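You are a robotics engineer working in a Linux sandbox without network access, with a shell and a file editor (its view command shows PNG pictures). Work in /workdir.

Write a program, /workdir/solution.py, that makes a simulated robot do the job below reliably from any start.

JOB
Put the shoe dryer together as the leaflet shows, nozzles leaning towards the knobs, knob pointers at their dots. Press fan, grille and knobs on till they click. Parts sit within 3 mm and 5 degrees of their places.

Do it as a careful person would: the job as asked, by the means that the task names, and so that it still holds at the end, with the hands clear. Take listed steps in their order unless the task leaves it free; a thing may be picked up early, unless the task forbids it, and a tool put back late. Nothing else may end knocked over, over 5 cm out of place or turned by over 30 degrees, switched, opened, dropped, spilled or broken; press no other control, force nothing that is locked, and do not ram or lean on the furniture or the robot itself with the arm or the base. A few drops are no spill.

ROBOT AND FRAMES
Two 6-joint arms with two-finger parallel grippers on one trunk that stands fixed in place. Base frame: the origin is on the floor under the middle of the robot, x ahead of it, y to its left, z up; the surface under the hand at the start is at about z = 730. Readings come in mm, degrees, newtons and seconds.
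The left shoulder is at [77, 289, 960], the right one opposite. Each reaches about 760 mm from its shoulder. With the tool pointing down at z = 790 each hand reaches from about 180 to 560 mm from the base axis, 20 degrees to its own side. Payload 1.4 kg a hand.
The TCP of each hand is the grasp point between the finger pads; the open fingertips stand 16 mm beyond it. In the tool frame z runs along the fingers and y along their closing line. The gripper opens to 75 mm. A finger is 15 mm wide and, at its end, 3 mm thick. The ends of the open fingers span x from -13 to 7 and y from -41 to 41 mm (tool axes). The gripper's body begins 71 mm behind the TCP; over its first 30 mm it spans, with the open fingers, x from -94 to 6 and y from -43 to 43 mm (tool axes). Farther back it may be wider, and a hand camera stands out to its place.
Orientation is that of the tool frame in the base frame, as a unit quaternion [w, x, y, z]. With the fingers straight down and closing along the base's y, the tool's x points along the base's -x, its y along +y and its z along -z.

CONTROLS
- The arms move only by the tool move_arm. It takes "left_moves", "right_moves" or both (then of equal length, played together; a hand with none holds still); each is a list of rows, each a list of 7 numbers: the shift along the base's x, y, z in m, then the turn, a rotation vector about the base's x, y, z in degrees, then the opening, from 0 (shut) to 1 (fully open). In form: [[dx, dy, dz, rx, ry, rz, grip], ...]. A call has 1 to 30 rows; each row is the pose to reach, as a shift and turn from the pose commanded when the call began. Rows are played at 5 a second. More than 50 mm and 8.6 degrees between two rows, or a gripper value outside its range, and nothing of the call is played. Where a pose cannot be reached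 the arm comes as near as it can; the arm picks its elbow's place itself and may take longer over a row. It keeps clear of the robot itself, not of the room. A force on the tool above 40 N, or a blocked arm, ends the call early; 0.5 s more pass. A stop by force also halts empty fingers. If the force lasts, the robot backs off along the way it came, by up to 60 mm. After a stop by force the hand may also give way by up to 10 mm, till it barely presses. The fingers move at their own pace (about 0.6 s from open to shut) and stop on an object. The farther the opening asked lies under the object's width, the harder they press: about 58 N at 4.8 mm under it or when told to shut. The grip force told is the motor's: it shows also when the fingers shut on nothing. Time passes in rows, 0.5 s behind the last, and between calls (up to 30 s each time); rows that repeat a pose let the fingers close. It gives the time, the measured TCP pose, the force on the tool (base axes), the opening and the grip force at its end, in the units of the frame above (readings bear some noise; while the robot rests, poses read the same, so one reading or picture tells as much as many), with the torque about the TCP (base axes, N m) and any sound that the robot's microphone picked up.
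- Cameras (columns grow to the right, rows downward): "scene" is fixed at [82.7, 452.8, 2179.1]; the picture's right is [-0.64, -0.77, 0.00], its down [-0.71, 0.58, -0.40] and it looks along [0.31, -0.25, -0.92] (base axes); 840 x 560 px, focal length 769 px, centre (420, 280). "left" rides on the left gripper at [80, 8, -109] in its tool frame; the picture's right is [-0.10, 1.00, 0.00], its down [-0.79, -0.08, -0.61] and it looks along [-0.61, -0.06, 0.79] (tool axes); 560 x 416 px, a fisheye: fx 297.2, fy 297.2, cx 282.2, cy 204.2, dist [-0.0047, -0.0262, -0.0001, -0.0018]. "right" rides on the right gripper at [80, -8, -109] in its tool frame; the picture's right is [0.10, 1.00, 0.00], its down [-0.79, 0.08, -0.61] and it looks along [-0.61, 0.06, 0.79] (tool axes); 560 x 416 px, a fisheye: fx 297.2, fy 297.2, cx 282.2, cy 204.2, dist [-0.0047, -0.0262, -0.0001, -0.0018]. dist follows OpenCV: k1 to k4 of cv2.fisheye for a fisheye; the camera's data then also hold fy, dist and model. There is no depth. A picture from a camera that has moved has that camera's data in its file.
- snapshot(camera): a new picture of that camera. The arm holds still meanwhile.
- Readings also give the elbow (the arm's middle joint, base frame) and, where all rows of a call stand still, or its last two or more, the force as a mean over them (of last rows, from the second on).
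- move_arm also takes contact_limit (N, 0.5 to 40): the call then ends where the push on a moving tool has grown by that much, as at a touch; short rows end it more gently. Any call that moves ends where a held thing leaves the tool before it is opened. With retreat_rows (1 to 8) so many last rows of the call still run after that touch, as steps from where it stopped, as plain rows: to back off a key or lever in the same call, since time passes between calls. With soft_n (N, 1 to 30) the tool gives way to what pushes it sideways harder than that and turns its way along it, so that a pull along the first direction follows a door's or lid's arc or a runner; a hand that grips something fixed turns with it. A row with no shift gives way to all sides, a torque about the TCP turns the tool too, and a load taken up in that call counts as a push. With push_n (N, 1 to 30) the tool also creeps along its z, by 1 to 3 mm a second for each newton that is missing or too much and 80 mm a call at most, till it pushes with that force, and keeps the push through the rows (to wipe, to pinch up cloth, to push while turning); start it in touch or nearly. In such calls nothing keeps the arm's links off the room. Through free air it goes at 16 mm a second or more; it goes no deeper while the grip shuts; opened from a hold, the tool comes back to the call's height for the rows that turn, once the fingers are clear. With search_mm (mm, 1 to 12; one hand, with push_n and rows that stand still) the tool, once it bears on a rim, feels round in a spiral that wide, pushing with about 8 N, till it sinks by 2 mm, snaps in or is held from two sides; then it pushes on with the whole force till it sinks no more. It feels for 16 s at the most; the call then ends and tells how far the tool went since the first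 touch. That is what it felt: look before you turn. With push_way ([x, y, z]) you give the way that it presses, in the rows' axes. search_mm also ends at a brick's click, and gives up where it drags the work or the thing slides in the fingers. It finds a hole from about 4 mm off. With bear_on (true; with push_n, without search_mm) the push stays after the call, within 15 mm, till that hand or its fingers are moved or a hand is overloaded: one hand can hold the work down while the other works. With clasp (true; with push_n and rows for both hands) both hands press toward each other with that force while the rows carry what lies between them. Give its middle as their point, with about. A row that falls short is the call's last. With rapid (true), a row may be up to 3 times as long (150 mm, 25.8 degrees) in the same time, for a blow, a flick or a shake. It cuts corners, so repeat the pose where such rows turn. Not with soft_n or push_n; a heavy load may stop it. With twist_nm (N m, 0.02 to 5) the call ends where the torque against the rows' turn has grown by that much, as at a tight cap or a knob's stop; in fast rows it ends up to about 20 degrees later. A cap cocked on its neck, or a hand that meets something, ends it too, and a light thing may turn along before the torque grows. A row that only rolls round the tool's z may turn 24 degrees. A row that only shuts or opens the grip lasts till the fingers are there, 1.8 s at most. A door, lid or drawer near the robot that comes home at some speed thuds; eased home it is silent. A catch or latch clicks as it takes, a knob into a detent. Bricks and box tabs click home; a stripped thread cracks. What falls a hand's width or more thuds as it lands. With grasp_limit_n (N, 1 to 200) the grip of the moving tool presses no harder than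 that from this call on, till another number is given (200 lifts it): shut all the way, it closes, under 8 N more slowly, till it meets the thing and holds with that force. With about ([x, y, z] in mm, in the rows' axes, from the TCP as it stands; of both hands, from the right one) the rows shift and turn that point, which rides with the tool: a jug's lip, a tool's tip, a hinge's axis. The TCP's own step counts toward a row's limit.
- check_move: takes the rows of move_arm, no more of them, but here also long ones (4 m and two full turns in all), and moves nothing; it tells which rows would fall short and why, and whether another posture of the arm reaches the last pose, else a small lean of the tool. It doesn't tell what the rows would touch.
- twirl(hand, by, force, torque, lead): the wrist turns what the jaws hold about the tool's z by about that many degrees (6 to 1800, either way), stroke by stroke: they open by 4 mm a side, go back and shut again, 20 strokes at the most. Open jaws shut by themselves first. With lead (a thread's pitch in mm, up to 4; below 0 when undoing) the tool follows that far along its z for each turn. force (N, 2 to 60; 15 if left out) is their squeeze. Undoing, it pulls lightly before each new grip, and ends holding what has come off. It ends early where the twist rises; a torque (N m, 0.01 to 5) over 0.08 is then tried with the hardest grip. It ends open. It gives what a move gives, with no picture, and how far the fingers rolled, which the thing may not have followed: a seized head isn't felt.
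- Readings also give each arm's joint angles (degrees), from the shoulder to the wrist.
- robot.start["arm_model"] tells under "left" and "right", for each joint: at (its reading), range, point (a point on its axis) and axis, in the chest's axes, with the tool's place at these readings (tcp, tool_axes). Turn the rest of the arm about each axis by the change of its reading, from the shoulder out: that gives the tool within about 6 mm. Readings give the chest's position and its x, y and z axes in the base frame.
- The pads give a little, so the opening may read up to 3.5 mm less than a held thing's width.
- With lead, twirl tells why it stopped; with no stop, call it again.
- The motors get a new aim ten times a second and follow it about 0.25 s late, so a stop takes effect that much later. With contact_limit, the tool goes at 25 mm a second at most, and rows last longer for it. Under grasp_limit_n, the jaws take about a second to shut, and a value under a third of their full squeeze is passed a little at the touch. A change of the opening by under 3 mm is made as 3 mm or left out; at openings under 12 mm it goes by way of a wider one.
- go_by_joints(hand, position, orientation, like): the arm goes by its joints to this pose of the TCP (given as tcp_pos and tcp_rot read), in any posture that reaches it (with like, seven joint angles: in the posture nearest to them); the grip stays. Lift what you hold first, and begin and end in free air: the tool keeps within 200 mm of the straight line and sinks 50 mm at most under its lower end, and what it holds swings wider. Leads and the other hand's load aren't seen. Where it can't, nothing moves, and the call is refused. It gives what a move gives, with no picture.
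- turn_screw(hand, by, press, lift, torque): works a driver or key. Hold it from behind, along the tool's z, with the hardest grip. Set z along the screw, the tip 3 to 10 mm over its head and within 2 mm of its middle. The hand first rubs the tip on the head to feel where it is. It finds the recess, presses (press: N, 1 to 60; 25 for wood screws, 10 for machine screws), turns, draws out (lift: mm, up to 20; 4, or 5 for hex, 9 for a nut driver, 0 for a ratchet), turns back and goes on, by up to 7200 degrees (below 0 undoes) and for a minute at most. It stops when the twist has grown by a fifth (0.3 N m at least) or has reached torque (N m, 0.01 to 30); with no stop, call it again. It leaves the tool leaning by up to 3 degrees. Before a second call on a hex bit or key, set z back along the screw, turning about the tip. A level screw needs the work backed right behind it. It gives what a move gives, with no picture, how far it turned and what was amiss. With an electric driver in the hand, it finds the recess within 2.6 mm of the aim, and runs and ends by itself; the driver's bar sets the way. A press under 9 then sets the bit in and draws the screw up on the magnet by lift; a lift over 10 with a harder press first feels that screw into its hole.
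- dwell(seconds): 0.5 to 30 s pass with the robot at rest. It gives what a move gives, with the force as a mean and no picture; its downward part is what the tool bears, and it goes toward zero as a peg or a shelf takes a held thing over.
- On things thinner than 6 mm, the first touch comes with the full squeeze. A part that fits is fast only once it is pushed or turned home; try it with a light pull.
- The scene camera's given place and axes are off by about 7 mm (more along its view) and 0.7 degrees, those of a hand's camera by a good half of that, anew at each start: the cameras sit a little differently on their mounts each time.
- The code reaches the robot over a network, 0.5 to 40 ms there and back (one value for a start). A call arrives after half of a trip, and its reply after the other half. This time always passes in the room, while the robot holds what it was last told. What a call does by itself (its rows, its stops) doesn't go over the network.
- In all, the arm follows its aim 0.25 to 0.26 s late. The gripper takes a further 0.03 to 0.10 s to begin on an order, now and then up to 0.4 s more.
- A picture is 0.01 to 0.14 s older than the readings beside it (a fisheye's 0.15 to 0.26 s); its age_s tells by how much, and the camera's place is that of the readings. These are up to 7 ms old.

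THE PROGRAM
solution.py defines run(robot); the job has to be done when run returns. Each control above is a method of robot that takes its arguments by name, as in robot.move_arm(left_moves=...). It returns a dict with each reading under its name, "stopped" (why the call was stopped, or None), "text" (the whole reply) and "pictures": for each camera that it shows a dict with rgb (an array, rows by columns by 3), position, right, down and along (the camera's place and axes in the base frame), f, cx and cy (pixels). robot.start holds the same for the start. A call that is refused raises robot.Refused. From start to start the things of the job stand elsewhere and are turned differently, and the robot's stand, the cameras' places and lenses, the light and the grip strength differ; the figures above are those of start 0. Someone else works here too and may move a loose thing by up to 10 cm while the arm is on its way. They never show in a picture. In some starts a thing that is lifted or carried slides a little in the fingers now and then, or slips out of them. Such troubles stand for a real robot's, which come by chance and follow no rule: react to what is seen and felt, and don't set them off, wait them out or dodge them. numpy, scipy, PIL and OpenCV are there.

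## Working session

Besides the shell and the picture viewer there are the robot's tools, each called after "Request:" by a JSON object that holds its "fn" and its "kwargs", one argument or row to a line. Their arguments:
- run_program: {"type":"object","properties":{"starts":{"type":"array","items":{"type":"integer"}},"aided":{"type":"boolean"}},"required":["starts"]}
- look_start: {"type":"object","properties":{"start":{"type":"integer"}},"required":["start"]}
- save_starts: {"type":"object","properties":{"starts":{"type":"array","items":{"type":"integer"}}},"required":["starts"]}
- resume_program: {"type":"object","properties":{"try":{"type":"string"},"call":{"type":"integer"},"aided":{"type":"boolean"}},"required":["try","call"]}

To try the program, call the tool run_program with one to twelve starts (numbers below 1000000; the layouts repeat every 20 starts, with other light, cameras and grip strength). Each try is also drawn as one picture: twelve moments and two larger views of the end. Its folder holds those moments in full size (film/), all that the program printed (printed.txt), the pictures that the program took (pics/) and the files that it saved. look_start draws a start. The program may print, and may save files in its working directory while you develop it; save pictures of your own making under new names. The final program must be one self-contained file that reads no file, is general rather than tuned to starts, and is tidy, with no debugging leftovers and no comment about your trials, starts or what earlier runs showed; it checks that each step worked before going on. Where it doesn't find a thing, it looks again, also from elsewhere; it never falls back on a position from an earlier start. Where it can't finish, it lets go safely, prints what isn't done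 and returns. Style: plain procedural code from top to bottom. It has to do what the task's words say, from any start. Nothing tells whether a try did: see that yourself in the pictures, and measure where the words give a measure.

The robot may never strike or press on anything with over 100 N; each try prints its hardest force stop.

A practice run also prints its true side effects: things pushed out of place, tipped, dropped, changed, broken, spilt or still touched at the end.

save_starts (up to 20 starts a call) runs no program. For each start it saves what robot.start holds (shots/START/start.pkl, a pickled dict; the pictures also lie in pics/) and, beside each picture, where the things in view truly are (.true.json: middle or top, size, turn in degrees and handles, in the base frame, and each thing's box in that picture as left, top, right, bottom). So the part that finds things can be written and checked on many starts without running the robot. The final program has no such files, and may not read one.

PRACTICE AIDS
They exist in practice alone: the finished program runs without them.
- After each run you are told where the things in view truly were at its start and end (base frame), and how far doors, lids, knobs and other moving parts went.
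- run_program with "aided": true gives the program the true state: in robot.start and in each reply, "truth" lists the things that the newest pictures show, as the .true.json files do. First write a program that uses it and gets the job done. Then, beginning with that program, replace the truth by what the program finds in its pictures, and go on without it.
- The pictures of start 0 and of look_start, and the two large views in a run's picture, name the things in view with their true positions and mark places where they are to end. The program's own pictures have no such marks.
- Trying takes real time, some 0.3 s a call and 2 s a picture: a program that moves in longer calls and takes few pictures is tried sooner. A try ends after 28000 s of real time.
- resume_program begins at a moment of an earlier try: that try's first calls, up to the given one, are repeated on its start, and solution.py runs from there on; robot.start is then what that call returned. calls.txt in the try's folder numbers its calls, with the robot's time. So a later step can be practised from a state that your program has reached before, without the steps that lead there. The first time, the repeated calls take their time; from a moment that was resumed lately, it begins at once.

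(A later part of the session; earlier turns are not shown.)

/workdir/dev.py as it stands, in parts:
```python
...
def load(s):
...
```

```bash
cd /workdir; cat src/m07_seeing.py
```

```text
# ---------------------------------------------------------------- finding the parts

WOOD_TINT = np.array([1.19, 1, 0.74])
HUE_SECTORS = {TEAL: (160, 207, 0.36), GREEN: (213, 264, 0.45), YELLOW: (271, 287, 0.32), ORANGE: (300, 329, 0.58),
               RED: (330, 380, 0.35), BLUE: (95, 155, 0.22)}
MAT = solid(166, -172, 44, 203, TABLE, TABLE + 1)
LEAFLET_WIDTH, LEAFLET_HEIGHT, LEAFLET_LEAN = 420, 297, 27.5
CELL = 4.0
SURE_ENOUGH, BEYOND_DOUBT = 0.45, 0.72
WHOLE_TABLE = np.array([[-310, -590, TABLE - 3], [350, 610, 70]])


def corners_of(body):
    signs = np.array([[x, y, z] for x in (-1, 0, 1) for y in (-1, -0.5, 0, 0.5, 1) for z in (-1, 1)])
    return carry(body[0], signs * body[1])


def covered_by(view, solids):
    """Which pixels show one of the solids."""
    image = np.zeros(view['open'].shape, np.uint8)
    for body in solids:
        fill_hull(image, project(view, corners_of(body)))
    return image > 0


def board_colours(view):
    points = np.array([[x, y, BOARD] for x in range(-190, 121, 15) for y in range(-380, 381, 15)])
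    pixels = project(view, points[~hidden(view['pose'][:3, 3], points, FIXTURES, 3)])
    colours = sample(view['rgb'], pixels)
    return colours[(sample(view['open'], pixels) > 0.99) & (colours.max(1) < 240)]


def label_hues(view, tint, papers):
    """Give each pixel its hue class. On the base, the mat and the papers only dark grey counts as grey."""
    rgb = cv2.GaussianBlur(view['rgb'], (0, 0), 0.7) * (WOOD_TINT / tint).astype(np.float32) + 6
    redness, blueness = np.log(rgb[..., 0] / rgb[..., 1]), np.log(rgb[..., 2] / rgb[..., 1])
    strength, angle = np.hypot(redness, blueness), (np.degrees(np.arctan2(blueness, redness)) - 60) % 360 + 60
    warmth = 0.5 * redness - 0.85 * blueness
    neutral = (redness > -0.085) & (warmth < 0.17) & (strength < 0.25)
    ground = ~neutral & (strength < 0.45) & (view['open'] > 0)
    light = rgb[..., 1] / np.median(rgb[..., 1][ground] if ground.sum() > 500 else rgb[..., 1])
    hues = np.full(light.shape, GROUND_HUE, np.uint8)
    hues[covered_by(view, FIXTURES) | ((light < 0.45) & (redness < 0)) | (view['rgb'][..., 0] > 245)] = UNSURE
    tinged = np.interp(light, [0.25, 0.35, 0.5, 0.7, 1], [0.47, 0.39, 0.27, 0.21, 0.17])
    hues[neutral | ((warmth < tinged) & (strength < tinged + 0.05) & (redness > -0.085))] = GREY
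    hues[neutral & (light > 1.5)] = WHITE
    for surface, share in [([BASE], 0.35), ([MAT], 0.65), (papers, 0.7)]:
        area = covered_by(view, surface) & (hues == GREY)
        lit = covered_by(view, surface) & neutral & (view['open'] > 0)
        if lit.any():
            hues[area & (light > share * np.percentile(light[lit], 70))] = UNSURE
    for hue, (first, last, least) in HUE_SECTORS.items():
        hues[(angle > first) & (angle < last) & (strength > least)] = hue
    rims = cv2.morphologyEx((hues == YELLOW).astype(np.uint8), cv2.MORPH_CLOSE, np.ones((5, 5), np.uint8))
    for outline in cv2.findContours(rims, cv2.RETR_EXTERNAL, cv2.CHAIN_APPROX_SIMPLE)[0]:
        cv2.fillConvexPoly(rims, cv2.convexHull(outline), 1)
    hues[(rims > 0) & (hues <= GREY)] = YELLOW
    view['hues'], view['light'], view['pale'] = hues, light, (neutral & (light > 0.9)).astype(np.float32)


def hues_at(view, points, screens):
    """The hue class that the view shows for each point, -1 where it doesn't show the point."""
    height, width = view['open'].shape
    column, row = np.clip(np.rint(project(view, points)), 0, [width - 1, height - 1]).astype(int).T
    hues = np.where(view['open'][row, column] > 0, view['hues'][row, column].astype(np.int8), -1)
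    shown = np.flatnonzero(hues >= 0)
    hues[shown[hidden(view['pose'][:3, 3], points[shown], screens)]] = -1
    return hues


def count_votes(views, points, screens):
    """How many views show each hue class at each point."""
    votes = np.zeros((BLUE + 2, len(points)), np.uint8)
    for view in views:
        votes[hues_at(view, points, screens), np.arange(len(points))] += 1
    return votes[:-1]


def support(votes, hue):
    """From -1 to 1: how well the votes agree that there is a thing of this hue."""
    votes = votes.astype(np.float32)
    against = votes[GROUND_HUE] + votes[WHITE] + 0.15 * (votes[UNSURE:].sum(0) - votes[hue])
    return (votes[hue] - against) / (votes[hue] + against + 1)


def climb(score, poses, spreads, random, tries=120):
    """The best pose found by shaking the best of the given ones by ever smaller (6-number) spreads."""
    for wobble in spreads:
        best = poses[np.argsort(-score(poses))[:6]]
        poses = best[random.integers(len(best), size=tries)]
        steps = random.normal(0, 1, (tries, 6)) * wobble
        poses[:, :3, :3] = Rotation.from_rotvec(steps[:, 3:], degrees=True).as_matrix() @ poses[:, :3, :3]
        poses[:, :3, 3] += steps[:, :3]
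        poses = np.concatenate([best, poses])
    scores = score(poses)
    return poses[scores.argmax()], scores.max()


def find_leaflet(views, random):
    """Solids of the leaflet's card and its strut; none if no view shows it."""
    lean, half = rot(Y, LEAFLET_LEAN), LEAFLET_WIDTH / 2
    border = [(y, z, 0, out) for y in np.linspace(-half + 20, half - 20, 9) for z, out in ((0, -1), (LEAFLET_HEIGHT, 1))]
    border += [(side * half, z, side, 0) for side in (-1, 1) for z in np.linspace(15, LEAFLET_HEIGHT - 15, 8)]
    border = np.array(border)
    points = [carry(lean, np.column_stack([0 * border[:, 0], border[:, :2] + way * border[:, 2:]]))
              for way in (-5, -40, 5, 25)]
    points, signs = np.vstack(points), np.repeat([1, 1, -1, -1], len(border))

    def score(poses):
        total = np.zeros(len(poses))
        for view in views:
            pixels = project(view, carry(poses, points))
            total += ((sample(view['pale'], pixels) - 0.5) * sample(view['open'], pixels)) @ signs
        return total

    x, y, yaw = np.mgrid[130:341:30, -450:481:30, -24:25:8].reshape(3, -1)
    pose, merit = climb(score, shift(x, y, TABLE) @ rot(Z, yaw), np.outer([12, 8, 5, 3, 2, 1], [1, 1, 0, 0, 0, 0.3]), random)
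    card = moved(pose @ lean, [solid(2, 0, 3, half + 1, 0, LEAFLET_HEIGHT)])
    strut = moved(pose @ shift(x=181) @ rot(Y, -20), [solid(0, 0, 4, half - 5, 0, 215)])
    return card + strut if merit > 40 else []


def edge_evidence(view, shape, pose, reach, screens):
    """Find the shape's outline in a view: its points, their pixel offsets and slopes, and which were found."""
    eye = carry(inv(pose), view['pose'][:3, 3])
    edges, marks = shape['edges'], shape['marks']
    facing = [np.sum((eye - edges[:, :3]) * edges[:, k:k + 3], 1) for k in (6, 9)]
    outline = facing[0] * facing[1] < 0
    edges = edges[outline, :6] * np.where(facing[1][outline, None] > 0, [1, 1, 1, -1, -1, -1], 1)
    edges = edges[~hidden(eye, edges[:, :3], shape['solids'], -0.7)]
    if shape['hue'] == GREY:
        edges = edges[carry(pose, edges[:, :3])[:, Z] > TABLE + 6]
    rays, light, dark = unit(eye - marks[:, :3]), marks[:, 6:9], marks[:, 9:]
    shaded = ((light - dark) @ pose[Z, :3] > 0.6) | np.all(light == dark, 1)
    marks = marks[shaded & (np.sum(rays * light, 1) > 0.3) & (np.sum(rays * dark, 1) > 0.3), :6]
    is_mark = np.repeat([False, True], [len(edges), len(marks)])
    points = carry(pose, np.vstack([edges, marks])[:, :3])
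    pixels, normals, slopes = edge_geometry(view, points, np.vstack([edges, marks])[:, 3:] @ pose[:3, :3].T)
    shown = (sample(view['open'], pixels) > 0.99) & ~hidden(view['pose'][:3, 3], points, screens, 0.5)
    points, pixels, normals, slopes, is_mark = (a[shown] for a in (points, pixels, normals, slopes, is_mark))
    offsets = np.arange(-reach - 2.25, reach + 2.3, 0.5)
    line = pixels[:, None] + offsets[:, None] * normals[:, None]
    colours = sample(view['rgb'], line)
    column, row = np.moveaxis(np.clip(np.rint(line), 0, np.array(view['open'].shape[::-1]) - 1).astype(int), -1, 0)
    hues = view['hues'][row, column]
    own = uniform_filter1d((hues == shape['hue']) + 0.4 * (hues == UNSURE), 3, axis=1)
    step, middle = colours[:, 5:-2] - colours[:, 2:-5], (offsets[7:] + offsets[:-7]) / 2
    level = colours[:, 5:-2].mean(2) + colours[:, 2:-5].mean(2) + 40
    tinting = norm(step - step.mean(2, keepdims=True), axis=2)
    contrast = np.where(is_mark[:, None], np.maximum(step.sum(2), 0) / 2, np.hypot(norm(step, axis=2), 2 * tinting))
    border = np.where(is_mark[:, None], 0.7 * own[:, :-7], own[:, :-7] * (1.25 - own[:, 7:]) + 0.05)
    found, merit = best_peak(contrast, middle, border * np.exp(-0.5 * (middle / reach) ** 2) / level)
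    telling = np.where(is_mark, 1, 1 - 0.6 * own[:, -4:].mean(1))
    return points, found, slopes, merit > 0.03, np.maximum(telling, merit > 0.03)


def fit_shape(views, shape, pose, reaches, screens, prior, expected):
    """Move the pose till the shape's outline lies on the pictures' edges; also gives information and fit."""
    pivot = shift(*shape['middle'])
    pose, expected = pose @ pivot, expected @ pivot
    for reach in reaches:
        evidence = [edge_evidence(view, shape, pose @ inv(pivot), reach, screens) for view in views]
        points, offsets, slopes, found, telling = (np.concatenate(column) for column in zip(*evidence))
        rows = motion_rows(points[found], slopes[found], pose[:3, 3])
        step, information = robust_step(rows, offsets[found], 0.25 + reach / 5, prior, gap(pose, expected))
        pose = nudge(pose, step)
    fit = np.sum(np.exp(-0.5 * ((offsets[found] - rows @ step) / 0.6) ** 2)) / (telling.sum() + 20)
    return pose @ inv(pivot), information, fit


def look_alikes(kind):
    """Moves that take a part into poses that look much the same."""
    middle = shift(*SHAPES[kind]['middle'])
    flips = [np.eye(4), rot(Y, 180)]
    if kind.endswith('duct'):
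        flips += [rot(Z, 90), rot(Z, 90) @ rot(Y, 180)]
    elif kind == 'cartridge':
        flips = [np.eye(4), rot(Y, 90)]
    elif kind.endswith('knob'):
        flips += [rot(Z, yaw) @ rot(Y, 90) for yaw in (0, 90, 180, 270)]
    elif kind == 'nozzle':
        flips = [np.eye(4), rot(Y, -28) @ rot(X, 180) @ rot(Y, 28)]
    return [middle @ flip @ inv(middle) for flip in flips]


def showing(views, point):
    """The views that have the point in sight, nearest first."""
    near = sorted(views, key=lambda view: norm(view['pose'][:3, 3] - point))
    spots = point + 20 * np.vstack([np.eye(3), -np.eye(3)])
    return [view for view in near if np.sum(hues_at(view, spots, [BASE]) >= 0) > 2]


def solids_near(solids, point, radius):
    return [body for body in solids if distance_to(body, point) < radius]


def wrong_shade(views, shape, pose):
    """How far the part's brightness lies outside of what its kind has; lying, a duct catches more light."""
    points = carry(pose, shape['inside'])
    lights = np.concatenate([sample(view['light'], project(view, points))[hues_at(view, points, []) == shape['hue']]
                             for view in views])
    light = np.median(lights) / (1 + 0.5 * norm(pose[:2, Z])) if len(lights) else 1
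    return min(abs(np.log(light / np.clip(light, *shape['shades']))), 0.6)


def match(views, kind, pose, screens, reaches=(5, 4, 3, 2, 1.5), prior=spread(10, 15), expected=None):
    """Refine a guessed pose, pulled towards the expected one; gives a finding, with a quality from outline and hues."""
    shape = SHAPES[kind]
    screens = around(solids_near(screens, pose[:3, 3], 260), pose[:3, 3])
    pose, information, fit = fit_shape(views, shape, pose, reaches, screens, prior, pose if expected is None else expected)
    points = carry(pose, np.vstack([shape['inside'], shape['outside']]))
    inside, outside = support(count_votes(views, points, screens), shape['hue']).reshape(2, -1)
    quality = fit + 0.5 * inside.mean() - 0.5 * np.maximum(outside, 0).mean()
    return {'kind': kind, 'pose': pose, 'information': information, 'fit': fit, 'quality': quality, 'pointer seen': False}


def judge(views, kind, pose, screens, reaches=(5, 4, 3, 2, 1.5)):
    """As match, with the quality lessened if the part has the wrong shade, floats or sticks in something."""
    finding, shape = match(views, kind, pose, screens, reaches), SHAPES[kind]
    points = carry(finding['pose'], shape['inside'])
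    near = GROUND + solids_near(screens, points[0], 180)
    heights = [distance_to(body, points).min() for body in near]
    misplaced = max(-min(heights[:2]), 0) + min(max(min(heights) - 6, 0), 10)
    within = np.any([distance_to(body, points) < 0 for body in near if body[1][Z] != (HOLDER_TOP - BOARD) / 2], 0)
    crowded = np.mean(within & np.all([distance_to(hole, points) > 0 for hole in HOLES], 0))
    finding['quality'] -= 0.04 * misplaced + 1.5 * max(crowded - 0.25, 0) + wrong_shade(views, shape, finding['pose'])
    return finding


def best_of(findings):
    return max(findings, key=lambda finding: finding['quality'])


def pointer_turn(views, kind, pose):
    """By how much the white pointer on a knob is turned from the pose's x axis; None if no view shows it."""
    angles, along, across = np.arange(-180, 180, 1.0), np.arange(2.0, 9.5), np.arange(-3.5, 3.6, 0.25)
    strip = np.stack(np.broadcast_arrays(along[:, None], across, KNOB_OUTLINE[1][1]), -1).reshape(-1, 3)
    points = carry(pose @ rot(Z, angles), strip).reshape(len(angles), len(along), len(across), 3)
    total, weights = np.zeros(len(angles)), 0
    for view in views:
        eye = carry(inv(pose), view['pose'][:3, 3]) - strip[0]
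        if unit(eye)[Z] < 0.3:
            continue
        pixels = project(view, points)
        white = uniform_filter1d(np.log(sample(view['rgb'].min(2), pixels) + 8), 7, axis=2)
        own = sample(np.float32(view['hues'] == SHAPES[kind]['hue']) + np.float32(view['hues'] == UNSURE) / 2, pixels)
        flanked = (own[..., :-18] * own[..., 18:]).mean(1, keepdims=True) ** 0.25
        bar = (white[..., 9:-9] - (white[..., :-18] + white[..., 18:]) / 2) * flanked
        shows = np.minimum(bar, 1.3 * np.median(bar, 1, keepdims=True)).mean(1).max(1)
        if shows.max() > np.clip(4 * np.percentile(shows, 75), 0.05, 0.15):
            weight = unit(eye)[Z] / norm(eye) ** 3
            total, weights = total + weight * shows, weights + weight
    if not weights:
        return None
    best = angles[total.argmax()]
    peak = np.maximum(total - 0.75 * total.max(), 0) * (np.abs((angles - best + 180) % 360 - 180) < 30)
    return np.degrees(np.angle(peak @ np.exp(1j * np.radians(angles))))


def vents_are_low(views, pose):
    """Whether a cartridge's dark vents lie towards the bottom of this pose; standing, it is taken to be upright."""
    if abs(pose[Z, Z]) > 0.8:
        return pose[Z, Z] > 0
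    x, z = np.meshgrid([-15.5, -8, 0, 8, 15.5], np.r_[6:20, 25:39])
    lead = 0
    for view in views:
        eye = carry(inv(pose), view['pose'][:3, 3])
        points = carry(pose, np.stack([x, 0 * x + np.copysign(6, eye[Y]), z], -1))
        if np.mean(hues_at(view, points.reshape(-1, 3), [BASE]) == GREEN) > 0.7:
            darkness = np.log(sample(view['rgb'][..., 1], project(view, points)) + 8) @ [3, -2, -2, -2, 3]
            lead += (darkness[:14].mean() - darkness[14:].mean()) * abs(eye[Y]) / norm(eye) ** 2
    return lead >= 0


def read_marks(views, part, trust=1.0):
    """Turn a part's pose to agree with its pointer or its vents."""
    if part['kind'] == 'cartridge' and not vents_are_low(views, part['pose']):
        part['pose'] = part['pose'] @ shift(z=44) @ rot(Y, 180)
    turn = pointer_turn(views, part['kind'], part['pose']) if part['kind'].endswith('knob') else None
    if turn is not None:
        small = abs(turn) < 6 and part.get('pointer seen')
        part['pose'], part['pointer seen'] = part['pose'] @ rot(Z, trust * turn if small else turn), True
    return part


def settled(kind, pose):
    """The pose laid level on its nearest side and put down on the table or the board."""
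    middle = pose @ shift(*SHAPES[kind]['middle'])
    axis = middle[:3, np.abs(middle[Z, :3]).argmax()]
    axis = axis * np.sign(axis[Z])
    middle = nudge(middle, np.concatenate([[0, 0, 0], unit(np.cross(axis, UP)) * angle_between(axis, UP)]))
    pose = middle @ shift(*-SHAPES[kind]['middle'])
    points = carry(pose, SHAPES[kind]['edges'][:, :3])
    return shift(z=-min(distance_to(body, points + 100 * UP).min() - 100 for body in GROUND)) @ pose


def best_reading(views, guesses, screens, random):
    """The best finding near the guesses (kind, pose); while it is doubtful, its neighbours are tried too."""
    findings = [judge(views, kind, pose @ flip, screens) for kind, pose in guesses for flip in look_alikes(kind)]
    for turn in range(24):
        best = best_of(findings)
        if not 0.1 + 0.012 * turn < best['quality'] < 1 - 0.008 * turn:
            break
        kind = random.choice([best['kind']] + [kind for kind, _ in guesses if kind.endswith('duct')])
        middle = best['pose'] @ shift(*SHAPES[best['kind']]['middle'])
        middle = nudge(middle, random.normal(0, [2, 2, 2, 6, 6, 6]))
        if kind.endswith('duct'):
            middle = middle @ shift(z=random.choice([-12, 0, 12])) @ rot(Z, random.normal(0, 25))
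        flips = look_alikes(kind)
        pose = middle @ shift(*-SHAPES[kind]['middle']) @ flips[turn % len(flips)]
        findings.append(judge(views, kind, settled(kind, pose) if turn // 4 % 2 == 0 else pose, screens))
    best = best_of(findings)
    return read_marks(views, judge(views, best['kind'], best['pose'], screens, (3, 2, 1.5)))


def search_field(field, corner, kind, seed, random):
    """The pose near the seed at which a part of this kind best fills a grid of support values."""
    shape = SHAPES[kind]
    points = np.vstack([shape['inside'], shape['outside'][::2]]) - shape['middle']
    weights = np.repeat([1, -0.7], [len(shape['inside']), len(points) - len(shape['inside'])]) / len(shape['inside'])

    def score(poses):
        cells = np.clip(((carry(poses, points) - corner) / CELL + 0.5).astype(int), 0, np.array(field.shape) - 1)
        return field[cells[..., X], cells[..., Y], cells[..., Z]] @ weights

    guesses = []
    for _ in range(3):
        poses = shift(*(seed + random.normal(0, 6, (1500, 3))).T)
        poses[:, :3, :3] = Rotation.random(len(poses), random_state=random).as_matrix()
        poses[:100, :3, :3] = rot(Z, random.uniform(0, 360, 100))[:, :3, :3]
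        guesses.append(climb(score, poses, np.outer([8, 6, 5, 4, 3, 2, 1.5, 1], [1, 1, 1, 2, 2, 2]), random, 200))
    pose, merit = max(guesses, key=lambda guess: guess[1])
    return pose @ shift(*-shape['middle']), merit


def find_parts(views, wanted, region, known, random):
    """Findings, best first, of the wanted kinds {kind: count} in a box region, beside the known solids."""
    corner = region[0]
    grid = np.stack(np.meshgrid(*(np.arange(low, high, CELL) for low, high in region.T), indexing='ij'), -1)
    floor = count_votes(views, grid[:, :, 0].reshape(-1, 3), [BASE]).reshape(-1, *grid.shape[:2])
    table = cv2.erode((floor[GROUND_HUE] > floor[GREY] + floor[WHITE]).astype(np.uint8), None)
    fill_hull(table, np.argwhere(table | (distance_to(GROUND[1], grid[:, :, 0]) < 0))[:, ::-1].copy())
    free = np.repeat(cv2.dilate(table, None, iterations=5)[..., None] > 0, grid.shape[2], 2)

    def clear_out(solids, margin):
        for body in solids:
            extent = (carry(body[0], body[1] * np.array(list(np.ndindex(2, 2, 2))) * 2 - body[1]) - corner) / CELL
            block = tuple(slice(max(int(a) - 2, 0), max(int(b) + 4, 0)) for a, b in zip(extent.min(0), extent.max(0)))
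            free[block] &= distance_to(body, grid[block]) > margin

    free &= np.pad(np.ones(np.array(free.shape) - 2, bool), 1)
    clear_out([GROUND[1], BASE] + known, 0)
    votes = count_votes(views, grid[free], [BASE] + [body for body in known if norm(body[1]) > 150])
    counted, findings, screens = free.copy(), [], FIXTURES + known
    for hue in dict.fromkeys(SHAPES[kind]['hue'] for kind in wanted):
        kinds = [kind for kind in wanted if SHAPES[kind]['hue'] == hue]
        field = np.full(free.shape, -1, np.float32)
        field[counted] = support(votes, hue)
        seeds = sum(weight * gaussian_filter(np.maximum(field, 0), width, mode='constant', truncate=2.5)
                    for weight, width in ((1.25, 1.6), (-1.25, 7)))
        for _ in range(2 * sum(wanted[kind] for kind in kinds) + 10):
            seed = grid[np.unravel_index(np.argmax(seeds * free), seeds.shape)]
            sure = [finding['kind'] for finding in findings if finding['quality'] > BEYOND_DOUBT]
            if np.max(seeds * free) < 0.2 or all(sure.count(kind) >= wanted[kind] for kind in kinds):
                break
            near = showing(views, seed)[:9]
            guesses = [(kind, search_field(np.where(free, field, -0.5), corner, kind, seed, random)[0]) for kind in kinds]
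            best = best_reading(near, guesses, screens, random)
            if best['quality'] > SURE_ENOUGH:
                findings.append(best)
                screens = screens + moved(best['pose'], SHAPES[best['kind']]['solids'])
                clear_out(moved(best['pose'], SHAPES[best['kind']]['solids']), 2)
                for body in moved(best['pose'], SHAPES[best['kind']]['solids']):
                    near = np.nonzero(seeds > 0.15)
                    seeds[near] *= distance_to(body, grid[near]) > 12
            near = np.nonzero(seeds > 0.15)
            seeds[near] *= norm(grid[near] - seed, axis=1) > 30
    return sorted(findings, key=lambda finding: -finding['quality'])
```

```bash
cd /workdir; cat src/m08_planning.py
```

```text
# ---------------------------------------------------------------- ways to hold the parts

BACK_OFF, LIFT = 36, 32
TIP, TIP_HALF = 16, 5.8
PAD = shift(z=8)
HAND_CAMERA = (80, 0, -109)
ALL_ROUND = range(-180, 180, 5)


def grasps_at(seat, yaws, pitches, depths):
    """Tool poses about a seat on the part: the fingertips go so deep past it; pitch lowers the camera's side."""
    return [seat @ rot(Z, yaw) @ rot(Y, -pitch) @ DOWN @ shift(z=depth - TIP)
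            for yaw in yaws for pitch in pitches for depth in depths]


def post_grasps(floor, top):
    """Grasps all round a post, with the fingertips just above the floor that it stands on."""
    poses = []
    for pitch in range(-45, 56, 5):
        tips = floor + 1 + TIP_HALF * abs(np.sin(np.radians(pitch)))
        depth = (top - tips) / 2 / np.cos(np.radians(pitch))
        poses += grasps_at(shift(z=(top + tips) / 2), range(0, 360, 15), [pitch], [depth])
    return poses


def stem_grasps(seats, depths=(-3, 9), yaws=range(0, 360, 90), pitches=ALL_ROUND):
    return [pose for seat in seats for pose in grasps_at(seat, yaws, pitches, depths)]


def finger_contact(points, grasp):
    """The openings to meet the points and to pass them, how wide the pads bear, and how far back they are clear."""
    x, y, z = carry(inv(grasp), points).T
    front, back, inner = (np.interp(-z, -FINGER_Z, sizes) for sizes in (FINGER_FRONT, FINGER_BACK, FINGER_INNER))
    outside = np.max([z - TIP, x - front, back - x], 0)
    halves, centres, spans = [], [], []
    for side in (1, -1):
        reach = np.where(outside < 0, side * y - inner, -99)
        patch = np.column_stack([x, z])[reach > reach.max() - 0.6]
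        halves.append(reach.max())
        centres.append(patch.mean(0))
        spans.append(np.sqrt(patch.var(0).sum()))
    sound = min(halves) > 4 and np.ptp(halves) < 2 and norm(centres[0] - centres[1]) < 6 and centres[0][1] > -8
    between = outside < 0.5
    return sum(halves), 2 * np.abs(y[between]).max(initial=0) + 13, min(spans) * sound, TIP + 16 - z[between].min(initial=0)


def grasp_table(kind, poses, symmetry):
    """Arrays of the sound grasps; those alike but for a turn that leaves the part the same are of one family."""
    shape, poses = SHAPES[kind], np.array(poses)
    turns = rot(Z, np.arange(0, 360, symmetry))[:, None] @ poses
    plain = turns[np.argmax(turns[..., :2, Y] @ [0.97, 0.11] + 0.01 * turns[..., :2, X] @ [0.9, 0.1], 0), np.arange(len(poses))]
    _, first, family = np.unique(np.round(plain.reshape(-1, 16), 2) + 0.0, axis=0, return_index=True, return_inverse=True)
    width, gape, span, back = np.array([finger_contact(shape['skin'], pose) for pose in poses[first]])[family].T
    keep = (span > 1.5) & (gape < 62) & (sphere_clearance(poses, HAND_SPHERES, shape['solids']) > 4)
    sight = unit(carry(poses, [HAND_CAMERA])[:, 0] - shape['middle'])
    end_on = kind.endswith('duct') * np.maximum(1 - norm(sight[:, :2], axis=1) / 0.42, 0)
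    table = {'poses': poses, 'width': width, 'gape': np.ceil(gape / 3) * 3, 'family': family,
             'back': np.maximum(back, BACK_OFF), 'slant': angle_between(poses[:, :3, Z], -UP) / 90,
             'cost': np.log(6.5 / np.clip(span, 1, 6.5)) + back / 150 + 1.5 * end_on}
    return {name: column[keep] for name, column in table.items()}


def all_grasps():
    seats = {kind: [shift(z=z) for z in (8, *np.linspace(31, length - 10, count))]
             for kind, length, count in (('long duct', 103, 5), ('short duct', 78, 4))}
    stem, head = [shift(z=8), shift(z=29)], [shift(x, 0, z) @ rot(Y, -lean) for x, z, lean, *_ in NOZZLE_SECTIONS[2:5]]
    nozzle = (stem_grasps(head) + stem_grasps(stem, yaws=(0, 180))
              + stem_grasps(stem, yaws=(90, 270), pitches=range(55, 306, 5)))
    knob = grasps_at(shift(z=10), range(0, 360, 15), range(-140, 141, 10), (3.5, 6.5))
    poses = {'fan wheel': (post_grasps(14, 25), 15), 'dust filter': (post_grasps(3.2, 13.7), 15),
             'grille': (post_grasps(12.5, 27), 15), 'heat knob': (knob, 360), 'timer knob': (knob, 360),
             'cartridge': (stem_grasps([shift(z=z) for z in (14, 27, 37)], (0, 3.5, 8)), 180),
             'long duct': (stem_grasps(seats['long duct']), 180), 'short duct': (stem_grasps(seats['short duct']), 180),
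             'nozzle': (nozzle, 360)}
    return {kind: grasp_table(kind, *entry) for kind, entry in poses.items()}


GRASPS = all_grasps()
SKEWS = [(np.hypot(1.5 * tilt, twist), PAD @ rot(X, tilt) @ rot(Z, twist) @ inv(PAD))
         for tilt in (0, -10, 10, -20, 20) for twist in (0, -14, 14, -28, 28)]


def is_risky(kind, skew):
    """Whether a part may spring out of fingers that close on it so far askew."""
    return skew > (32 if kind.endswith('duct') else 21)


def gape_for(table, skew):
    return np.minimum(table['gape'] + 3 * (skew // 7), FULL_OPENING)


def lift_from(pose):
    """How far a part is to be raised from this pose to come free."""
    return max(LIFT, 16 - pose[Z, 3]) if distance_to(BASE, pose[:3, 3]) < 0 else LIFT


def grasp_costs(arm, kind, pose, solids, skew=SKEWS[0], among=True):
    """For each grasp of a part at this pose: how tight it is for the arm, from 0 up; infinite if it can't be made."""
    table, own = GRASPS[kind], moved(pose, SHAPES[kind]['solids'])
    tools, gapes = pose @ table['poses'] @ skew[1], gape_for(table, skew[0])
    stations = np.stack([tools, tools @ shift(z=-table['back']), shift(z=lift_from(pose)) @ tools,
                         tools @ shift(z=-table['back'] / 3)])
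    use = np.flatnonzero((tools[:, Z, Z] < 0.3) & among)
    room = joint_room(arm, stations[:3, use]).min(0)
    use, ease = use[room > 2], (np.minimum(room[room > 2], 20) / 20) ** 0.5
    for station in stations[:3]:
        hand = arm_clearance(arm, joints_for(arm, station[use]), HAND_SPHERES, solids, 20)
        use, ease = use[hand > 2], np.minimum(ease, (np.abs(hand) / 20) ** 0.6)[hand > 2]
    solids = around(solids, pose[:3, 3])
    for gape in np.unique(gapes[use]):
        fingers, alike = gripper_spheres(gape)[:-len(HAND_SPHERES)], gapes[use] == gape
        for station in stations:
            tips = sphere_clearance(station[use[alike]], fingers, solids + (own if skew[0] else []), 6)
            ease[alike] = np.minimum(ease[alike], (np.maximum(tips - 0.3, 0) / 5.7) ** 0.35)
            alike &= ease > 0
    costs = np.full(len(tools), np.inf)
    costs[use[ease > 0]] = skew[0] / 25 + 2 * is_risky(kind, skew[0]) - np.log(ease[ease > 0])
    return costs


def rough_costs(arm, kind, pose, among):
    """A quick lower bound of grasp_costs, from the arm's reach alone."""
    costs = np.full(len(among), np.inf)
    room = joint_room(arm, pose @ GRASPS[kind]['poses'][among])
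    costs[among] = np.where(room > 2, -0.5 * np.log(np.clip(room, 2, 20) / 20), np.inf)
    return costs


# ---------------------------------------------------------------- the places

def place(pose, depth=0, clicks=False, cost=0.0, rest=None, neck=0):
    """Where a part is put, how far it goes in there, and how long a narrow way leads to that.

    rest is where it lies once it is let go.
    """
    return {'pose': pose, 'depth': depth, 'clicks': clicks, 'cost': cost, 'neck': neck, 'rest': pose if rest is None else rest}


def leaflet_steps():
    """The leaflet's steps in their order: a kind of part and its places."""
    rear, front = SOCKETS[:2], SOCKETS[2:]
    return [('fan wheel', [place(shift(WELL_X, 0, -38.5), 13.5, True, neck=15)]),
            ('dust filter', [place(shift(WELL_X, 0, -10), 10)]),
            ('grille', [place(shift(WELL_X, 0, -5.8), 5.8, True)]),
            ('cartridge', [place(shift(*at, -28), 28) for at in SLOTS]),
            ('heat knob', [place(shift(*SHAFTS['heat knob'], 0.5), 9.5, True)]),
            ('timer knob', [place(shift(*SHAFTS['timer knob'], 0.5), 9.5, True)]),
            ('long duct', [place(shift(*at, -SPIGOT), SPIGOT) for at in SOCKETS]),
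            ('short duct', [place(shift(*at, 103 - 2 * SPIGOT), SPIGOT) for at in rear]),
            ('nozzle', [place(shift(*at, 181 - 3 * SPIGOT), SPIGOT) for at in rear]
             + [place(shift(*at, 103 - 2 * SPIGOT), SPIGOT) for at in front])]


def resting_ways(kind):
    """How a part may be set down: its turn as it is let go, its turn at rest, the cost, and how far it might get away."""
    upright, flat, on_edge = np.eye(4), rot(X, 90), rot(Y, 90)
    if kind.endswith('duct'):
        return [(upright, upright, 0.3, 110), (flat, flat, 0.1, 0), (on_edge, on_edge, 0, 0)]
    if kind.endswith('knob'):
        turns = [rot(Z, yaw) for yaw in range(0, 360, 90)]
        return ([(upright, upright, 0, 0)] + [(rot(Y, 35) @ turn, turn, 0.4, 0) for turn in turns]
                + [(on_edge @ turn, on_edge @ turn, 0.8, 110) for turn in turns])
    if kind == 'nozzle':
        return [(rot(Y, -69), rot(Y, -69), 0.2, 0)] + [(rot(X, side * tilt), rot(X, side * 90), cost, stray) for side in (1, -1)
                                                       for tilt, cost, stray in ((90, 0.7, 0), (58, 1.3, 90), (35, 1.9, 100))]
    return [(upright, upright, 0.2, 0)] + [(flat, flat, 0, 0)] * (kind == 'cartridge')


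def set_down(kind, turn):
    """The pose of a part so turned, with its middle over the origin and its lowest point on the board."""
    points = carry(turn, SHAPES[kind]['skin'])
    return shift(*-(points.min(0) + points.max(0))[:2] / 2, BOARD - points[:, Z].min()) @ turn


def spare_places(kind, solids, random):
    """Places on the board and in its holders where a part can be put down to take a new grip."""
    x, y = np.mgrid[-165:100:15, -360:361:15].reshape(2, -1)
    spots = np.column_stack([x, y, 0 * x + BOARD + 10])
    room = np.min([distance_to(body, spots) for body in solids if not any(body is ground for ground in GROUND)], 0)
    room, chosen, places = np.minimum(room, 75) + random.random(len(room)), [], []
    while len(chosen) < 10 and room.max() > 28:
        chosen.append(spots[room.argmax()])
        room[norm(spots - chosen[-1], axis=1) < 70] = 0
    yaws = [0] if kind in ('fan wheel', 'dust filter', 'grille') else range(0, 360, 30)
    for put, rest, cost, stray in resting_ways(kind):
        put, rest, points = set_down(kind, put), set_down(kind, rest), SHAPES[kind]['skin']
        foot = points[carry(put, points)[:, Z] < BOARD + 0.5].mean(0)
        put = shift(*(carry(rest, foot) - carry(put, foot))[:2]) @ put
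        places += [place(at @ put, cost=cost, rest=at @ rest) for x, y, _ in chosen
                   for at in shift(max(x, TABLE_FRONT + stray), y) @ rot(Z, np.array(yaws) + random.uniform(0, 30))]
    if kind.endswith('duct') or kind == 'nozzle':
        places += [place(shift(*at, HOLDER_TOP - SPIGOT) @ rot(Z, yaw), SPIGOT, cost=0.2) for at in HOLDERS for yaw in (0, 180)]
    return places


# ---------------------------------------------------------------- planning the moves

def has_room(kind, spot, solids):
    """Whether a part can be lowered into a spare place without meeting anything."""
    poses = shift(z=np.array([spot['depth'] + 6.0, 40, 60])) @ spot['pose']
    poses = np.concatenate([poses, [shift(z=spot['depth'] + 6) @ spot['rest']]])
    return sphere_clearance(poses, SHAPES[kind]['spheres'], solids).min() > 4


def likeness(pose, poses):
    """From 0 to 1: how much each of the tool poses is like the one."""
    away = gap(pose, poses)
    return np.exp(-(norm(away[:, :3], axis=1) / 25) ** 2 - (norm(away[:, 3:], axis=1) / 20) ** 2)


def taking_costs(world, part, skews, solids):
    """For each arm and grasp: the cost of taking the part where it is, and the skew that gives it."""
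    table = GRASPS[part['kind']]
    costs = np.full((len(world['arms']), len(skews), len(table['poses'])), np.inf)
    for k, arm in enumerate(world['arms']):
        if arm['held'] is part:
            away = gap(inv(arm['in hand']) @ PAD, table['poses'] @ PAD)
            away = norm(away[:, :3], axis=1) / 4 + norm(away[:, 3:], axis=1) / 4
            costs[k, 0] = np.where(away < away.min() + 1.5, away - away.min(), np.inf)
        elif not any(other['held'] is part for other in world['arms']):
            costs[k] = [grasp_costs(arm, part['kind'], part['pose'], solids[k], skew) for skew in skews]
        for tool in part.get('missed by ' + arm['name'], []):
            costs[k] += 2.5 * likeness(tool, part['pose'] @ table['poses'])
    return costs.min(1), costs.argmin(1)


def finishing_costs(world, kind, goal, solids):
    """For each arm and grasp: the cost of fitting the part with it; more if it failed before or hides a pointer."""
    table = GRASPS[kind]
    costs = np.array([grasp_costs(arm, kind, goal['pose'], solids[k]) for k, arm in enumerate(world['arms'])])
    for k, arm in enumerate(world['arms']):
        if kind.endswith('knob'):
            eyes = (table['poses'] @ arm['mount'])[:, :3, 3] - [0, 0, KNOB_OUTLINE[1][1]]
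            costs[k] += 8 * np.maximum(0.6 - unit(eyes)[:, Z], 0)
        for grasp in goal.get('missed by ' + arm['name'], []):
            costs[k] += 0.4 + 1.5 * np.exp(-(norm(gap(grasp, table['poses'])[:, 3:], axis=1) / 35) ** 2)
    return costs + table['slant'] ** 2


def family_least(table, costs):
    """For each grasp, the least of the costs (last axis) within its family."""
    least = np.full((table['family'].max() + 1,) + costs.shape[:-1], np.inf)
    np.minimum.at(least, table['family'], np.moveaxis(costs, -1, 0))
    return np.moveaxis(least[table['family']], 0, -1)


def cheapest_chain(table, taking, putting, finishing, aside):
    """The cheapest chain of moves from station 0 to the goal, as its cost and (arm, grasp, station, grasp) of each.

    taking and putting hold costs by station, arm and grasp; the goal counts as station 0 of putting.
    """
    onward, layers = np.where(np.arange(len(taking)) == 0, 0, np.inf), []
    putting = np.concatenate([finishing[None], putting[1:]])
    for moves_before in (3, 2, 1, 0):
        onward[0] = np.inf if aside and not moves_before else 0
        ends = putting + onward[:, None, None]
        totals = taking + 1 + table['cost'] + family_least(table, ends.min(0))
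        layers.append((ends, totals))
        onward = totals.min((1, 2))
    station, chain = 0, []
    for ends, totals in layers[::-1]:
        arm, grasp = np.unravel_index(totals[station].argmin(), totals.shape[1:])
        kin = np.where(table['family'] == table['family'][grasp], ends[:, arm], np.inf)
        station, partner = np.unravel_index(kin.argmin(), kin.shape)
        chain.append((arm, grasp, station, partner))
        if station == 0:
            break
    return onward[0], chain


def plan_moves(world, part, goal, thorough, aside=False, later=(), without=()):
    """The cost of getting a part to its goal, and the first move; thorough also tries skewed grasps and new grips.

    aside: the first move is to a spare place. later: solids that will be in the way after the first move.
    """
    kind, arms, table = part['kind'], world['arms'], dict(GRASPS[part['kind']])
    for grasp in part.get('bad grasps', []):
        table['cost'] = table['cost'] + 1.5 * likeness(grasp, table['poses'])
    solids = [obstacles(world, arm, [part, *without]) for arm in arms]
    spots = [goal] + (spare_places(kind, solids[0] + list(later), world['random']) if thorough else [])
    skews = SKEWS if thorough else SKEWS[:1]
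    taking, putting = np.full((2, len(spots), len(arms), len(table['poses'])), np.inf, np.float32)
    taking[0], skew_of = taking_costs(world, part, skews, solids)
    if np.isinf(taking[0]).all():
        return np.inf, None
    finishing, clear = finishing_costs(world, kind, goal, solids), {}
    for n, spot in list(enumerate(spots))[1:]:
        spot['cost'] += 0.4 * part.get('detours', 0)
        for costs, pose in ((putting, spot['pose']), (taking, spot['rest'])):
            key = np.round(pose[Z], 1).tobytes()
            if key not in clear:
                clear[key] = sphere_clearance(shift(*-pose[:2, 3]) @ pose @ table['poses'], gripper_spheres(45), GROUND) > 0
            same = costs is taking and spot['rest'] is spot['pose']
            costs[n] = putting[n] if same else [rough_costs(arm, kind, pose, clear[key]) for arm in arms]
        putting[n] += spot['cost']
    checked = {0}
    while True:
        cost, chain = cheapest_chain(table, taking, putting, finishing, aside)
        unchecked = {station for _, _, station, _ in chain} - checked
        if not np.isfinite(cost) or len(checked) > 120:
            return np.inf, None
        if not unchecked:
            break
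        for n in unchecked:
            checked.add(n)
            for k, arm in enumerate(arms):
                for costs, pose, more in ((putting, spots[n]['pose'], []), (taking, spots[n]['rest'], list(later))):
                    among = np.isfinite(costs[n, k]) & has_room(kind, spots[n], solids[k] + list(later))
                    costs[n, k] = grasp_costs(arm, kind, pose, solids[k] + more, among=among)
            putting[n] += spots[n]['cost']
    k, grasp, station, partner = chain[0]
    turn = table['poses'][partner] @ inv(table['poses'][grasp])
    skew, skewing = skews[skew_of[k, grasp]]
    return cost, {'part': part, 'arm': arms[k], 'goal': goal, 'last': station == 0, 'cost': cost, 'skewing': skewing, 'skew': skew,
                  'chain': [(k, g, spots[n]) for k, g, n, _ in chain], 'checked': len(checked), 'slant': table['slant'][grasp] * 90,  # DBG
                  'grasp': table['poses'][grasp], 'last grasp': table['poses'][partner], 'width': table['width'][grasp],
                  'gape': gape_for(table, skew)[grasp], 'back': table['back'][grasp], 'room': table['gape'][grasp],
                  'to': dict(spots[station], pose=spots[station]['pose'] @ turn, rest=spots[station]['rest'] @ turn)}


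def cost_to_take(world, part, pose, skews, more_solids=(), without=()):
    solids = [obstacles(world, arm, [part, *without]) + list(more_solids) for arm in world['arms']]
    return np.min(taking_costs(world, dict(part, pose=pose), skews, solids)[0] + GRASPS[part['kind']]['cost'])


def pressing_tools(part, random, count=3000):
    """Random tool poses with the tips of the shut fingers on top of the part."""
    points = carry(part['pose'], SHAPES[part['kind']]['skin'])
    top = points[points[:, Z] > points[:, Z].max() - 3]
    _, sizes, axes = np.linalg.svd(top - top.mean(0), full_matrices=False)
    tips = top.mean(0) + np.outer(random.uniform(-1, 1, count), axes[0] * sizes[0] / np.sqrt(len(top)))
    turns = (rot(Z, random.uniform(0, 360, count)) @ rot(Y, 180 - random.uniform(0, 62, count))
             @ rot(Z, random.uniform(0, 360, count)))
    tips[:, Z] = top[:, Z].max() + np.abs(turns[:, Z, :2]) @ [TIP_HALF, FINGER_OUTER[0]]
    return shift(*tips.T) @ turns @ shift(z=-TIP)


def free_slides(world, part):
    """The shifts by which a part can slide over the ground, at most brushing what stands there."""
    solids, steps = obstacles(world, world['arms'][0], [part]), []
    on_board = distance_to(GROUND[1], middle_of(part) * [1, 1, 0] + UP * BOARD) <= 0
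    limits = np.add(BOARD_HALF, -10 if on_board else (130, 60))
    lengths = np.arange(0, 321, 5)
    for way in rot(Z, np.arange(0, 360, 10))[:, :3, X]:
        path = shift(*np.outer(lengths, way).T + 3 * UP[:, None]) @ part['pose']
        room = sphere_clearance(path, SHAPES[part['kind']]['spheres'], solids)
        free = np.minimum.accumulate(room) > min(room[0], 0) - 3
        steps += [length * way for length in (20, 40, 70, 105, 150, 220, 320) if free[length // 5]
                  and np.all(np.abs((middle_of(part) + length * way)[:2] - BOARD_MIDDLE) < limits)]
    return steps


def sliding_tool(world, part, step):
    """The arm and the tool's pose that slide a part most easily by this shift; None if no arm can."""
    ways = []
    for arm in world['arms']:
        tools, solids = pressing_tools(part, world['random']), obstacles(world, arm, [part])
        ease = 1 - 0.5 * norm(tools[:, :2, Z], axis=1)
        for offset in (*np.outer(np.linspace(0, 1, 7), step), LIFT * UP, step + LIFT * UP):
            room = joint_room(arm, shift(*offset) @ tools)
            tools, ease = tools[room > 3], np.minimum(ease, room / 20)[room > 3]
            room = arm_clearance(arm, joints_for(arm, shift(*offset) @ tools), gripper_spheres(0), solids)
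            tools, ease = tools[room > 3], np.minimum(ease, room / 12)[room > 3]
        ways += [(ease.max(), arm, tools[ease.argmax()])] if len(tools) else []
    return max(ways, key=lambda way: way[0])[1:] if ways else None


def plan_slide(world, part, goal, to_beat=np.inf):
    """How to slide a part, with a fingertip on its top, towards where it can be fitted at less than this cost; or None."""
    steps = free_slides(world, part)
    for skews in (SKEWS[:1], [skew for skew in SKEWS if skew[0] < 22])[:1 + np.isinf(to_beat)]:
        costs = [cost_to_take(world, part, shift(*step) @ part['pose'], skews) + norm(step) / 150 for step in steps]
        for k in np.argsort(costs)[:min(np.isfinite(costs).sum(), 8)]:
            if plan_moves(world, dict(part, pose=shift(*steps[k]) @ part['pose']), goal, True, without=[part])[0] < to_beat:
                for step in np.outer([1, 0.6, 0.35, 0.2], steps[k]):
                    way = sliding_tool(world, part, step) if norm(step) > 19 else None
                    if way is not None:
                        return {'part': part, 'arm': way[0], 'tool': way[1], 'step': step}
    return None


def safer(world, move):
    """The move or, if its grasp is a risky one, a slide that spares it."""
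    if move is None or not is_risky(move['part']['kind'], move['skew']) or move['part'].get('slides', 0) > 1:
        return move
    return plan_slide(world, move['part'], move['goal'], move['cost'] - 2) or move
```

```bash
cd /workdir; cp -r src tmp/src_backup6; cat src/m01_geometry.py; cat ed.py; cat > t56.py <<'E'
import pickle,glob,os,re
for f in sorted(glob.glob('runs/02[1-7]_*/log.pkl')):
    L=pickle.load(open(f,'rb'))['log']
    t=[r['time'] for n,k,r in L if 'time' in r]
    p=open(os.path.dirname(f)+'/printed.txt').read().strip().split('\n')[-2:]
    print(f.split('/')[1],len(L),'robot s',round(t[-1]),p)
E
python3 t56.py; grep -h LOST runs/02[1-7]_*/notes.txt
```

```text
"""Put the shoe dryer together with two arms and their hand cameras.

Lengths are in mm, angles in degrees, poses are 4 x 4 matrices. All work is done in the kit frame:
its origin is the middle of the top of the dryer's base, x points away from the knobs, z up.
"""
import re

import cv2
import numpy as np
from scipy.ndimage import gaussian_filter, uniform_filter1d
from scipy.optimize import least_squares, linear_sum_assignment
from scipy.spatial.transform import Rotation

inv = np.linalg.inv
norm = np.linalg.norm
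X, Y, Z = 0, 1, 2
UP = np.array([0, 0, 1.0])


# ---------------------------------------------------------------- geometry

def rot(axis, degrees):
    angle = np.radians(degrees)
    i, j = (axis + 1) % 3, (axis + 2) % 3
    pose = np.zeros(np.shape(angle) + (4, 4)) + np.eye(4)
    pose[..., i, i] = pose[..., j, j] = np.cos(angle)
    pose[..., j, i], pose[..., i, j] = np.sin(angle), -np.sin(angle)
    return pose


def shift(x=0.0, y=0.0, z=0.0):
    pose = np.zeros(np.broadcast(x, y, z).shape + (4, 4)) + np.eye(4)
    pose[..., X, 3], pose[..., Y, 3], pose[..., Z, 3] = x, y, z
    return pose


def frame(axes, origin):
    pose = np.eye(4)
    pose[:3, :3], pose[:3, 3] = axes, origin
    return pose


def unit(vectors):
    return vectors / (norm(vectors, axis=-1, keepdims=True) + 1e-12)


def carry(pose, points):
    """Points given in a frame, expressed in the frame's parent."""
    return np.asarray(points) @ np.swapaxes(pose[..., :3, :3], -1, -2) + (
        pose[:3, 3] if pose.ndim == 2 else pose[..., None, :3, 3])


def nudge(pose, step):
    """The pose shifted by step[:3] and turned about its own origin by step[3:], in the parent's axes."""
    turn = cv2.Rodrigues(np.radians(np.asarray(step[3:], float)))[0]
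    return frame(turn @ pose[:3, :3], pose[:3, 3] + step[:3])


def gap(start, end):
    """The step that nudges start into end; either may be a stack of poses."""
    turn = Rotation.from_matrix(end[..., :3, :3] @ np.swapaxes(start[..., :3, :3], -1, -2))
    return np.concatenate([end[..., :3, 3] - start[..., :3, 3], np.degrees(turn.as_rotvec())], -1)


def angle_between(a, b):
    return np.degrees(np.arccos(np.clip(np.sum(unit(a) * unit(b), -1), -1, 1)))


def solid(x, y, half_x, half_y, bottom, top, corner=0.0):
    """An upright prism with rounded corners: (pose of its middle, half sizes, corner radius)."""
    return shift(x, y, (bottom + top) / 2), np.array([half_x, half_y, (top - bottom) / 2]), corner


def moved(pose, solids):
    return [(pose @ middle, half, corner) for middle, half, corner in solids]


def distance_to(body, points):
    """Signed distance of points from one solid."""
    middle, half, corner = body
    beyond = np.abs((points - middle[:3, 3]) @ middle[:3, :3]) - half + [corner, corner, 0]
    x, y, z = beyond[..., X], beyond[..., Y], beyond[..., Z]
    flat = np.hypot(np.maximum(x, 0), np.maximum(y, 0)) + np.minimum(np.maximum(x, y), 0) - corner
    return np.hypot(np.maximum(flat, 0), np.maximum(z, 0)) + np.minimum(np.maximum(flat, z), 0)


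def hidden(eye, points, solids, grow=0.0):
    """Which points lie behind one of the solids, seen from the eye."""
    if not solids or not len(points):
        return np.zeros(len(points), bool)
    into = inv(np.array([body[0] for body in solids]))
    half = np.array([body[1] - [0.2 * body[2], 0.2 * body[2], 0] for body in solids])[:, None] + grow
    start = carry(into, [eye])
    way = carry(into, points) - start + 1e-9
    low, high = (-half - start) / way, (half - start) / way
    enter, leave = np.minimum(low, high).max(-1), np.maximum(low, high).min(-1)
    return ((enter < leave) & (enter < 1) & (leave > 0)).any(0)


"""dev: small replace helper"""
import glob
def rep(mod,old,new):
    f=glob.glob(f'/workdir/src/{mod}*.py')[0];s=open(f).read()
    assert s.count(old)==1,(mod,s.count(old),old[:60])
    open(f,'w').write(s.replace(old,new))
def func(mod,name,new):
    f=glob.glob(f'/workdir/src/{mod}*.py')[0];s=open(f).read()
    a=s.index(f'\ndef {name}(')+1;lines=s[a:].split('\n');n=1
    while n<len(lines) and (not lines[n] or lines[n][0] in ' )'):n+=1
    while not lines[n-1].strip():n-=1
    b=a+len('\n'.join(lines[:n]))
    s=s[:a]+new.strip('\n')+s[b:] if new.strip() else s[:a]+s[b:].lstrip('\n')
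    open(f,'w').write(s)
025_start0 472 robot s 918 ['Not fitted: cartridge, heat knob, timer knob, long duct, short duct, nozzle', '472 calls 580 s']
025_start10 1328 robot s 2333 ['The shoe dryer is put together.', '1328 calls 1381 s']
025_start12 1834 robot s 3223 ['Not fitted: nozzle', '1834 calls 1912 s']
025_start4 797 robot s 1361 ['The shoe dryer is put together.', '797 calls 921 s']
027_start41 1232 robot s 2053 ['The shoe dryer is put together.', '1232 calls 1711 s']
027_start42 942 robot s 1792 ['Not fitted: long duct, short duct, nozzle', '942 calls 1481 s']
027_start43 731 robot s 1371 ['Not fitted: long duct, short duct, nozzle', '731 calls 1000 s']
027_start47 13852 robot s 20557 ['Not fitted: long duct, short duct, nozzle', '13852 calls 16531 s']
027_start48 861 robot s 1489 ['The shoe dryer is put together.', '861 calls 1068 s']
027_start49 966 robot s 1746 ['The shoe dryer is put together.', '966 calls 1321 s']
LOST timer knob [-144.7 -154.9 -12.7]
LOST nozzle [-164.3 -13.4 -28.9]
LOST heat knob [-161.9 167.4 -14.5]
LOST long duct [-122.1 131.4 255.9]
```

```bash
cd /workdir; grep -n -B9 -A3 "blocked" runs/027_start43/notes.txt | cut -c1-170 | head -70; grep -h "MOVE \(fan\|grille\|.* knob\)" runs/02[5-7]*/notes.txt | awk '{for(i=1;i<=NF;i++) if($i=="slant") printf "%s:%d(%s) ", $2,$(i+1),$(i+2)}'
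```

```text
28-landed fan wheel [-2.6 -0.6 -1.9 -0.2 0.7 0.4] [-0.8 0.3 6.4]
29-loaded fan wheel [-2.8 0.0 -1.7 -0.3 0.7 0.3]
30-  stroke 2 2.90 [-1.2 -0.7 -0.1 0.5 0.1] [0.7 0.4 7.2] 1.20 [0.0 0.0]
31-  stroke 3 2.58 [-4.0 2.9 -0.2 0.7 0.4] [-0.7 -1.4 2.4] 1.21 [0.6 -0.4]
32-  stroke 4 8.10 [0.9 -3.4 -0.3 1.2 0.2] [3.0 4.3 -0.8] 1.10 [1.1 -0.3]
33-  stroke 5 13.98 [-0.2 0.3 -0.1 0.8 0.5] [-2.4 -1.5 8.2] 1.10 [1.1 -0.3]
34-  press 8 [-0.1 -1.2 -1.1 -0.3 0.5 0.3] [1.2 2.2 10.1] []
35-  press 11 [-2.9 -0.1 -2.7 -0.4 0.9 0.4] [-0.4 -0.8 11.0] []
36-  press 14 [-3.6 -1.0 -3.9 -0.3 1.0 0.4] [0.4 0.2 15.1] []
37:STOP right stopped in row 3 (right hand): the arm was blocked; the commanded pose is now the measured one [14.8 -2.1 -5.7] [-3.2 -1.5 2.5] []
38-  press 17 [0.9 0.4 1.1 0.0 0.1 0.2] [-3.2 -1.5 2.5] []
39-  press 8 [-2.9 -0.9 -3.3 -0.6 0.6 0.2] [-1.4 -2.2 6.1] []
40-  press 11 [-3.7 -0.9 -3.7 -0.7 0.9 0.2] [0.0 0.5 10.0] []
41-  press 14 [-4.7 -3.1 -5.8 -0.9 1.2 0.1] [-1.7 -0.4 14.2] []
42:STOP right stopped in row 3 (right hand): the arm was blocked; the commanded pose is now the measured one [13.5 -2.5 -7.2] [-0.8 -0.5 0.4] []
43-  press 17 [-0.3 -0.3 -0.4 -0.4 -0.1 -0.3] [-0.8 -0.5 0.4] []
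44-  press 8 [-1.2 -1.3 -1.0 -0.4 0.5 0.0] [2.2 1.2 8.3] []
45-  press 11 [-2.1 -1.8 -2.4 -0.4 0.8 0.0] [-0.3 0.4 12.8] []
46-  press 14 [-3.4 -3.1 -4.0 -0.7 1.0 0.0] [-1.9 -1.8 14.8] []
47-  press 17 [-4.2 -3.3 -5.0 -0.7 1.2 0.2] [0.1 -0.4 19.0] []
48:STOP right stopped in row 3 (right hand): the arm was blocked; the commanded pose is now the measured one [14.5 -3.2 -6.9] [-0.7 -0.6 2.8] []
49-  press 20 [0.7 -0.9 -0.1 -0.3 -0.1 -0.1] [-0.7 -0.6 2.8] ['snap']
50-seat fan wheel [-0.0 0.1 -0.5 0.0 -0.0 0.0] 0.27 0.27 rivals [2.1 2.1 2.0 1.5] ERR[-0.1 0.1 -0.5] tilt 0/0 #5
51-seat fan wheel [0.2 -0.0 -0.3 0.4 -0.5 0.1] 0.69 0.85 rivals [3.4 3.6 4.2] ERR[0.1 -0.1 -0.3] tilt 1/0 #6
fan:25(1) grille:30(1) fan:45(1) grille:20(1) heat:10(1) timer:10(1) fan:30(1) grille:30(1) heat:20(1) timer:10(1) fan:15(1) grille:5(1) heat:80(2) heat:130(2) heat:50(1) timer:10(1) fan:25(1) grille:5(1) heat:0(1) timer:10(1) fan:5(1) grille:10(1) heat:30(2) heat:10(1) timer:10(1) fan:40(1) grille:30(1) heat:10(1) timer:80(2) timer:10(1) fan:40(1) grille:5(1) heat:30(2) heat:0(1) timer:0(1) timer:0(1) fan:15(1) grille:15(1) heat:0(1) heat:10(1) timer:10(1) fan:15(1) grille:20(1) heat:10(1) timer:10(1) 
```

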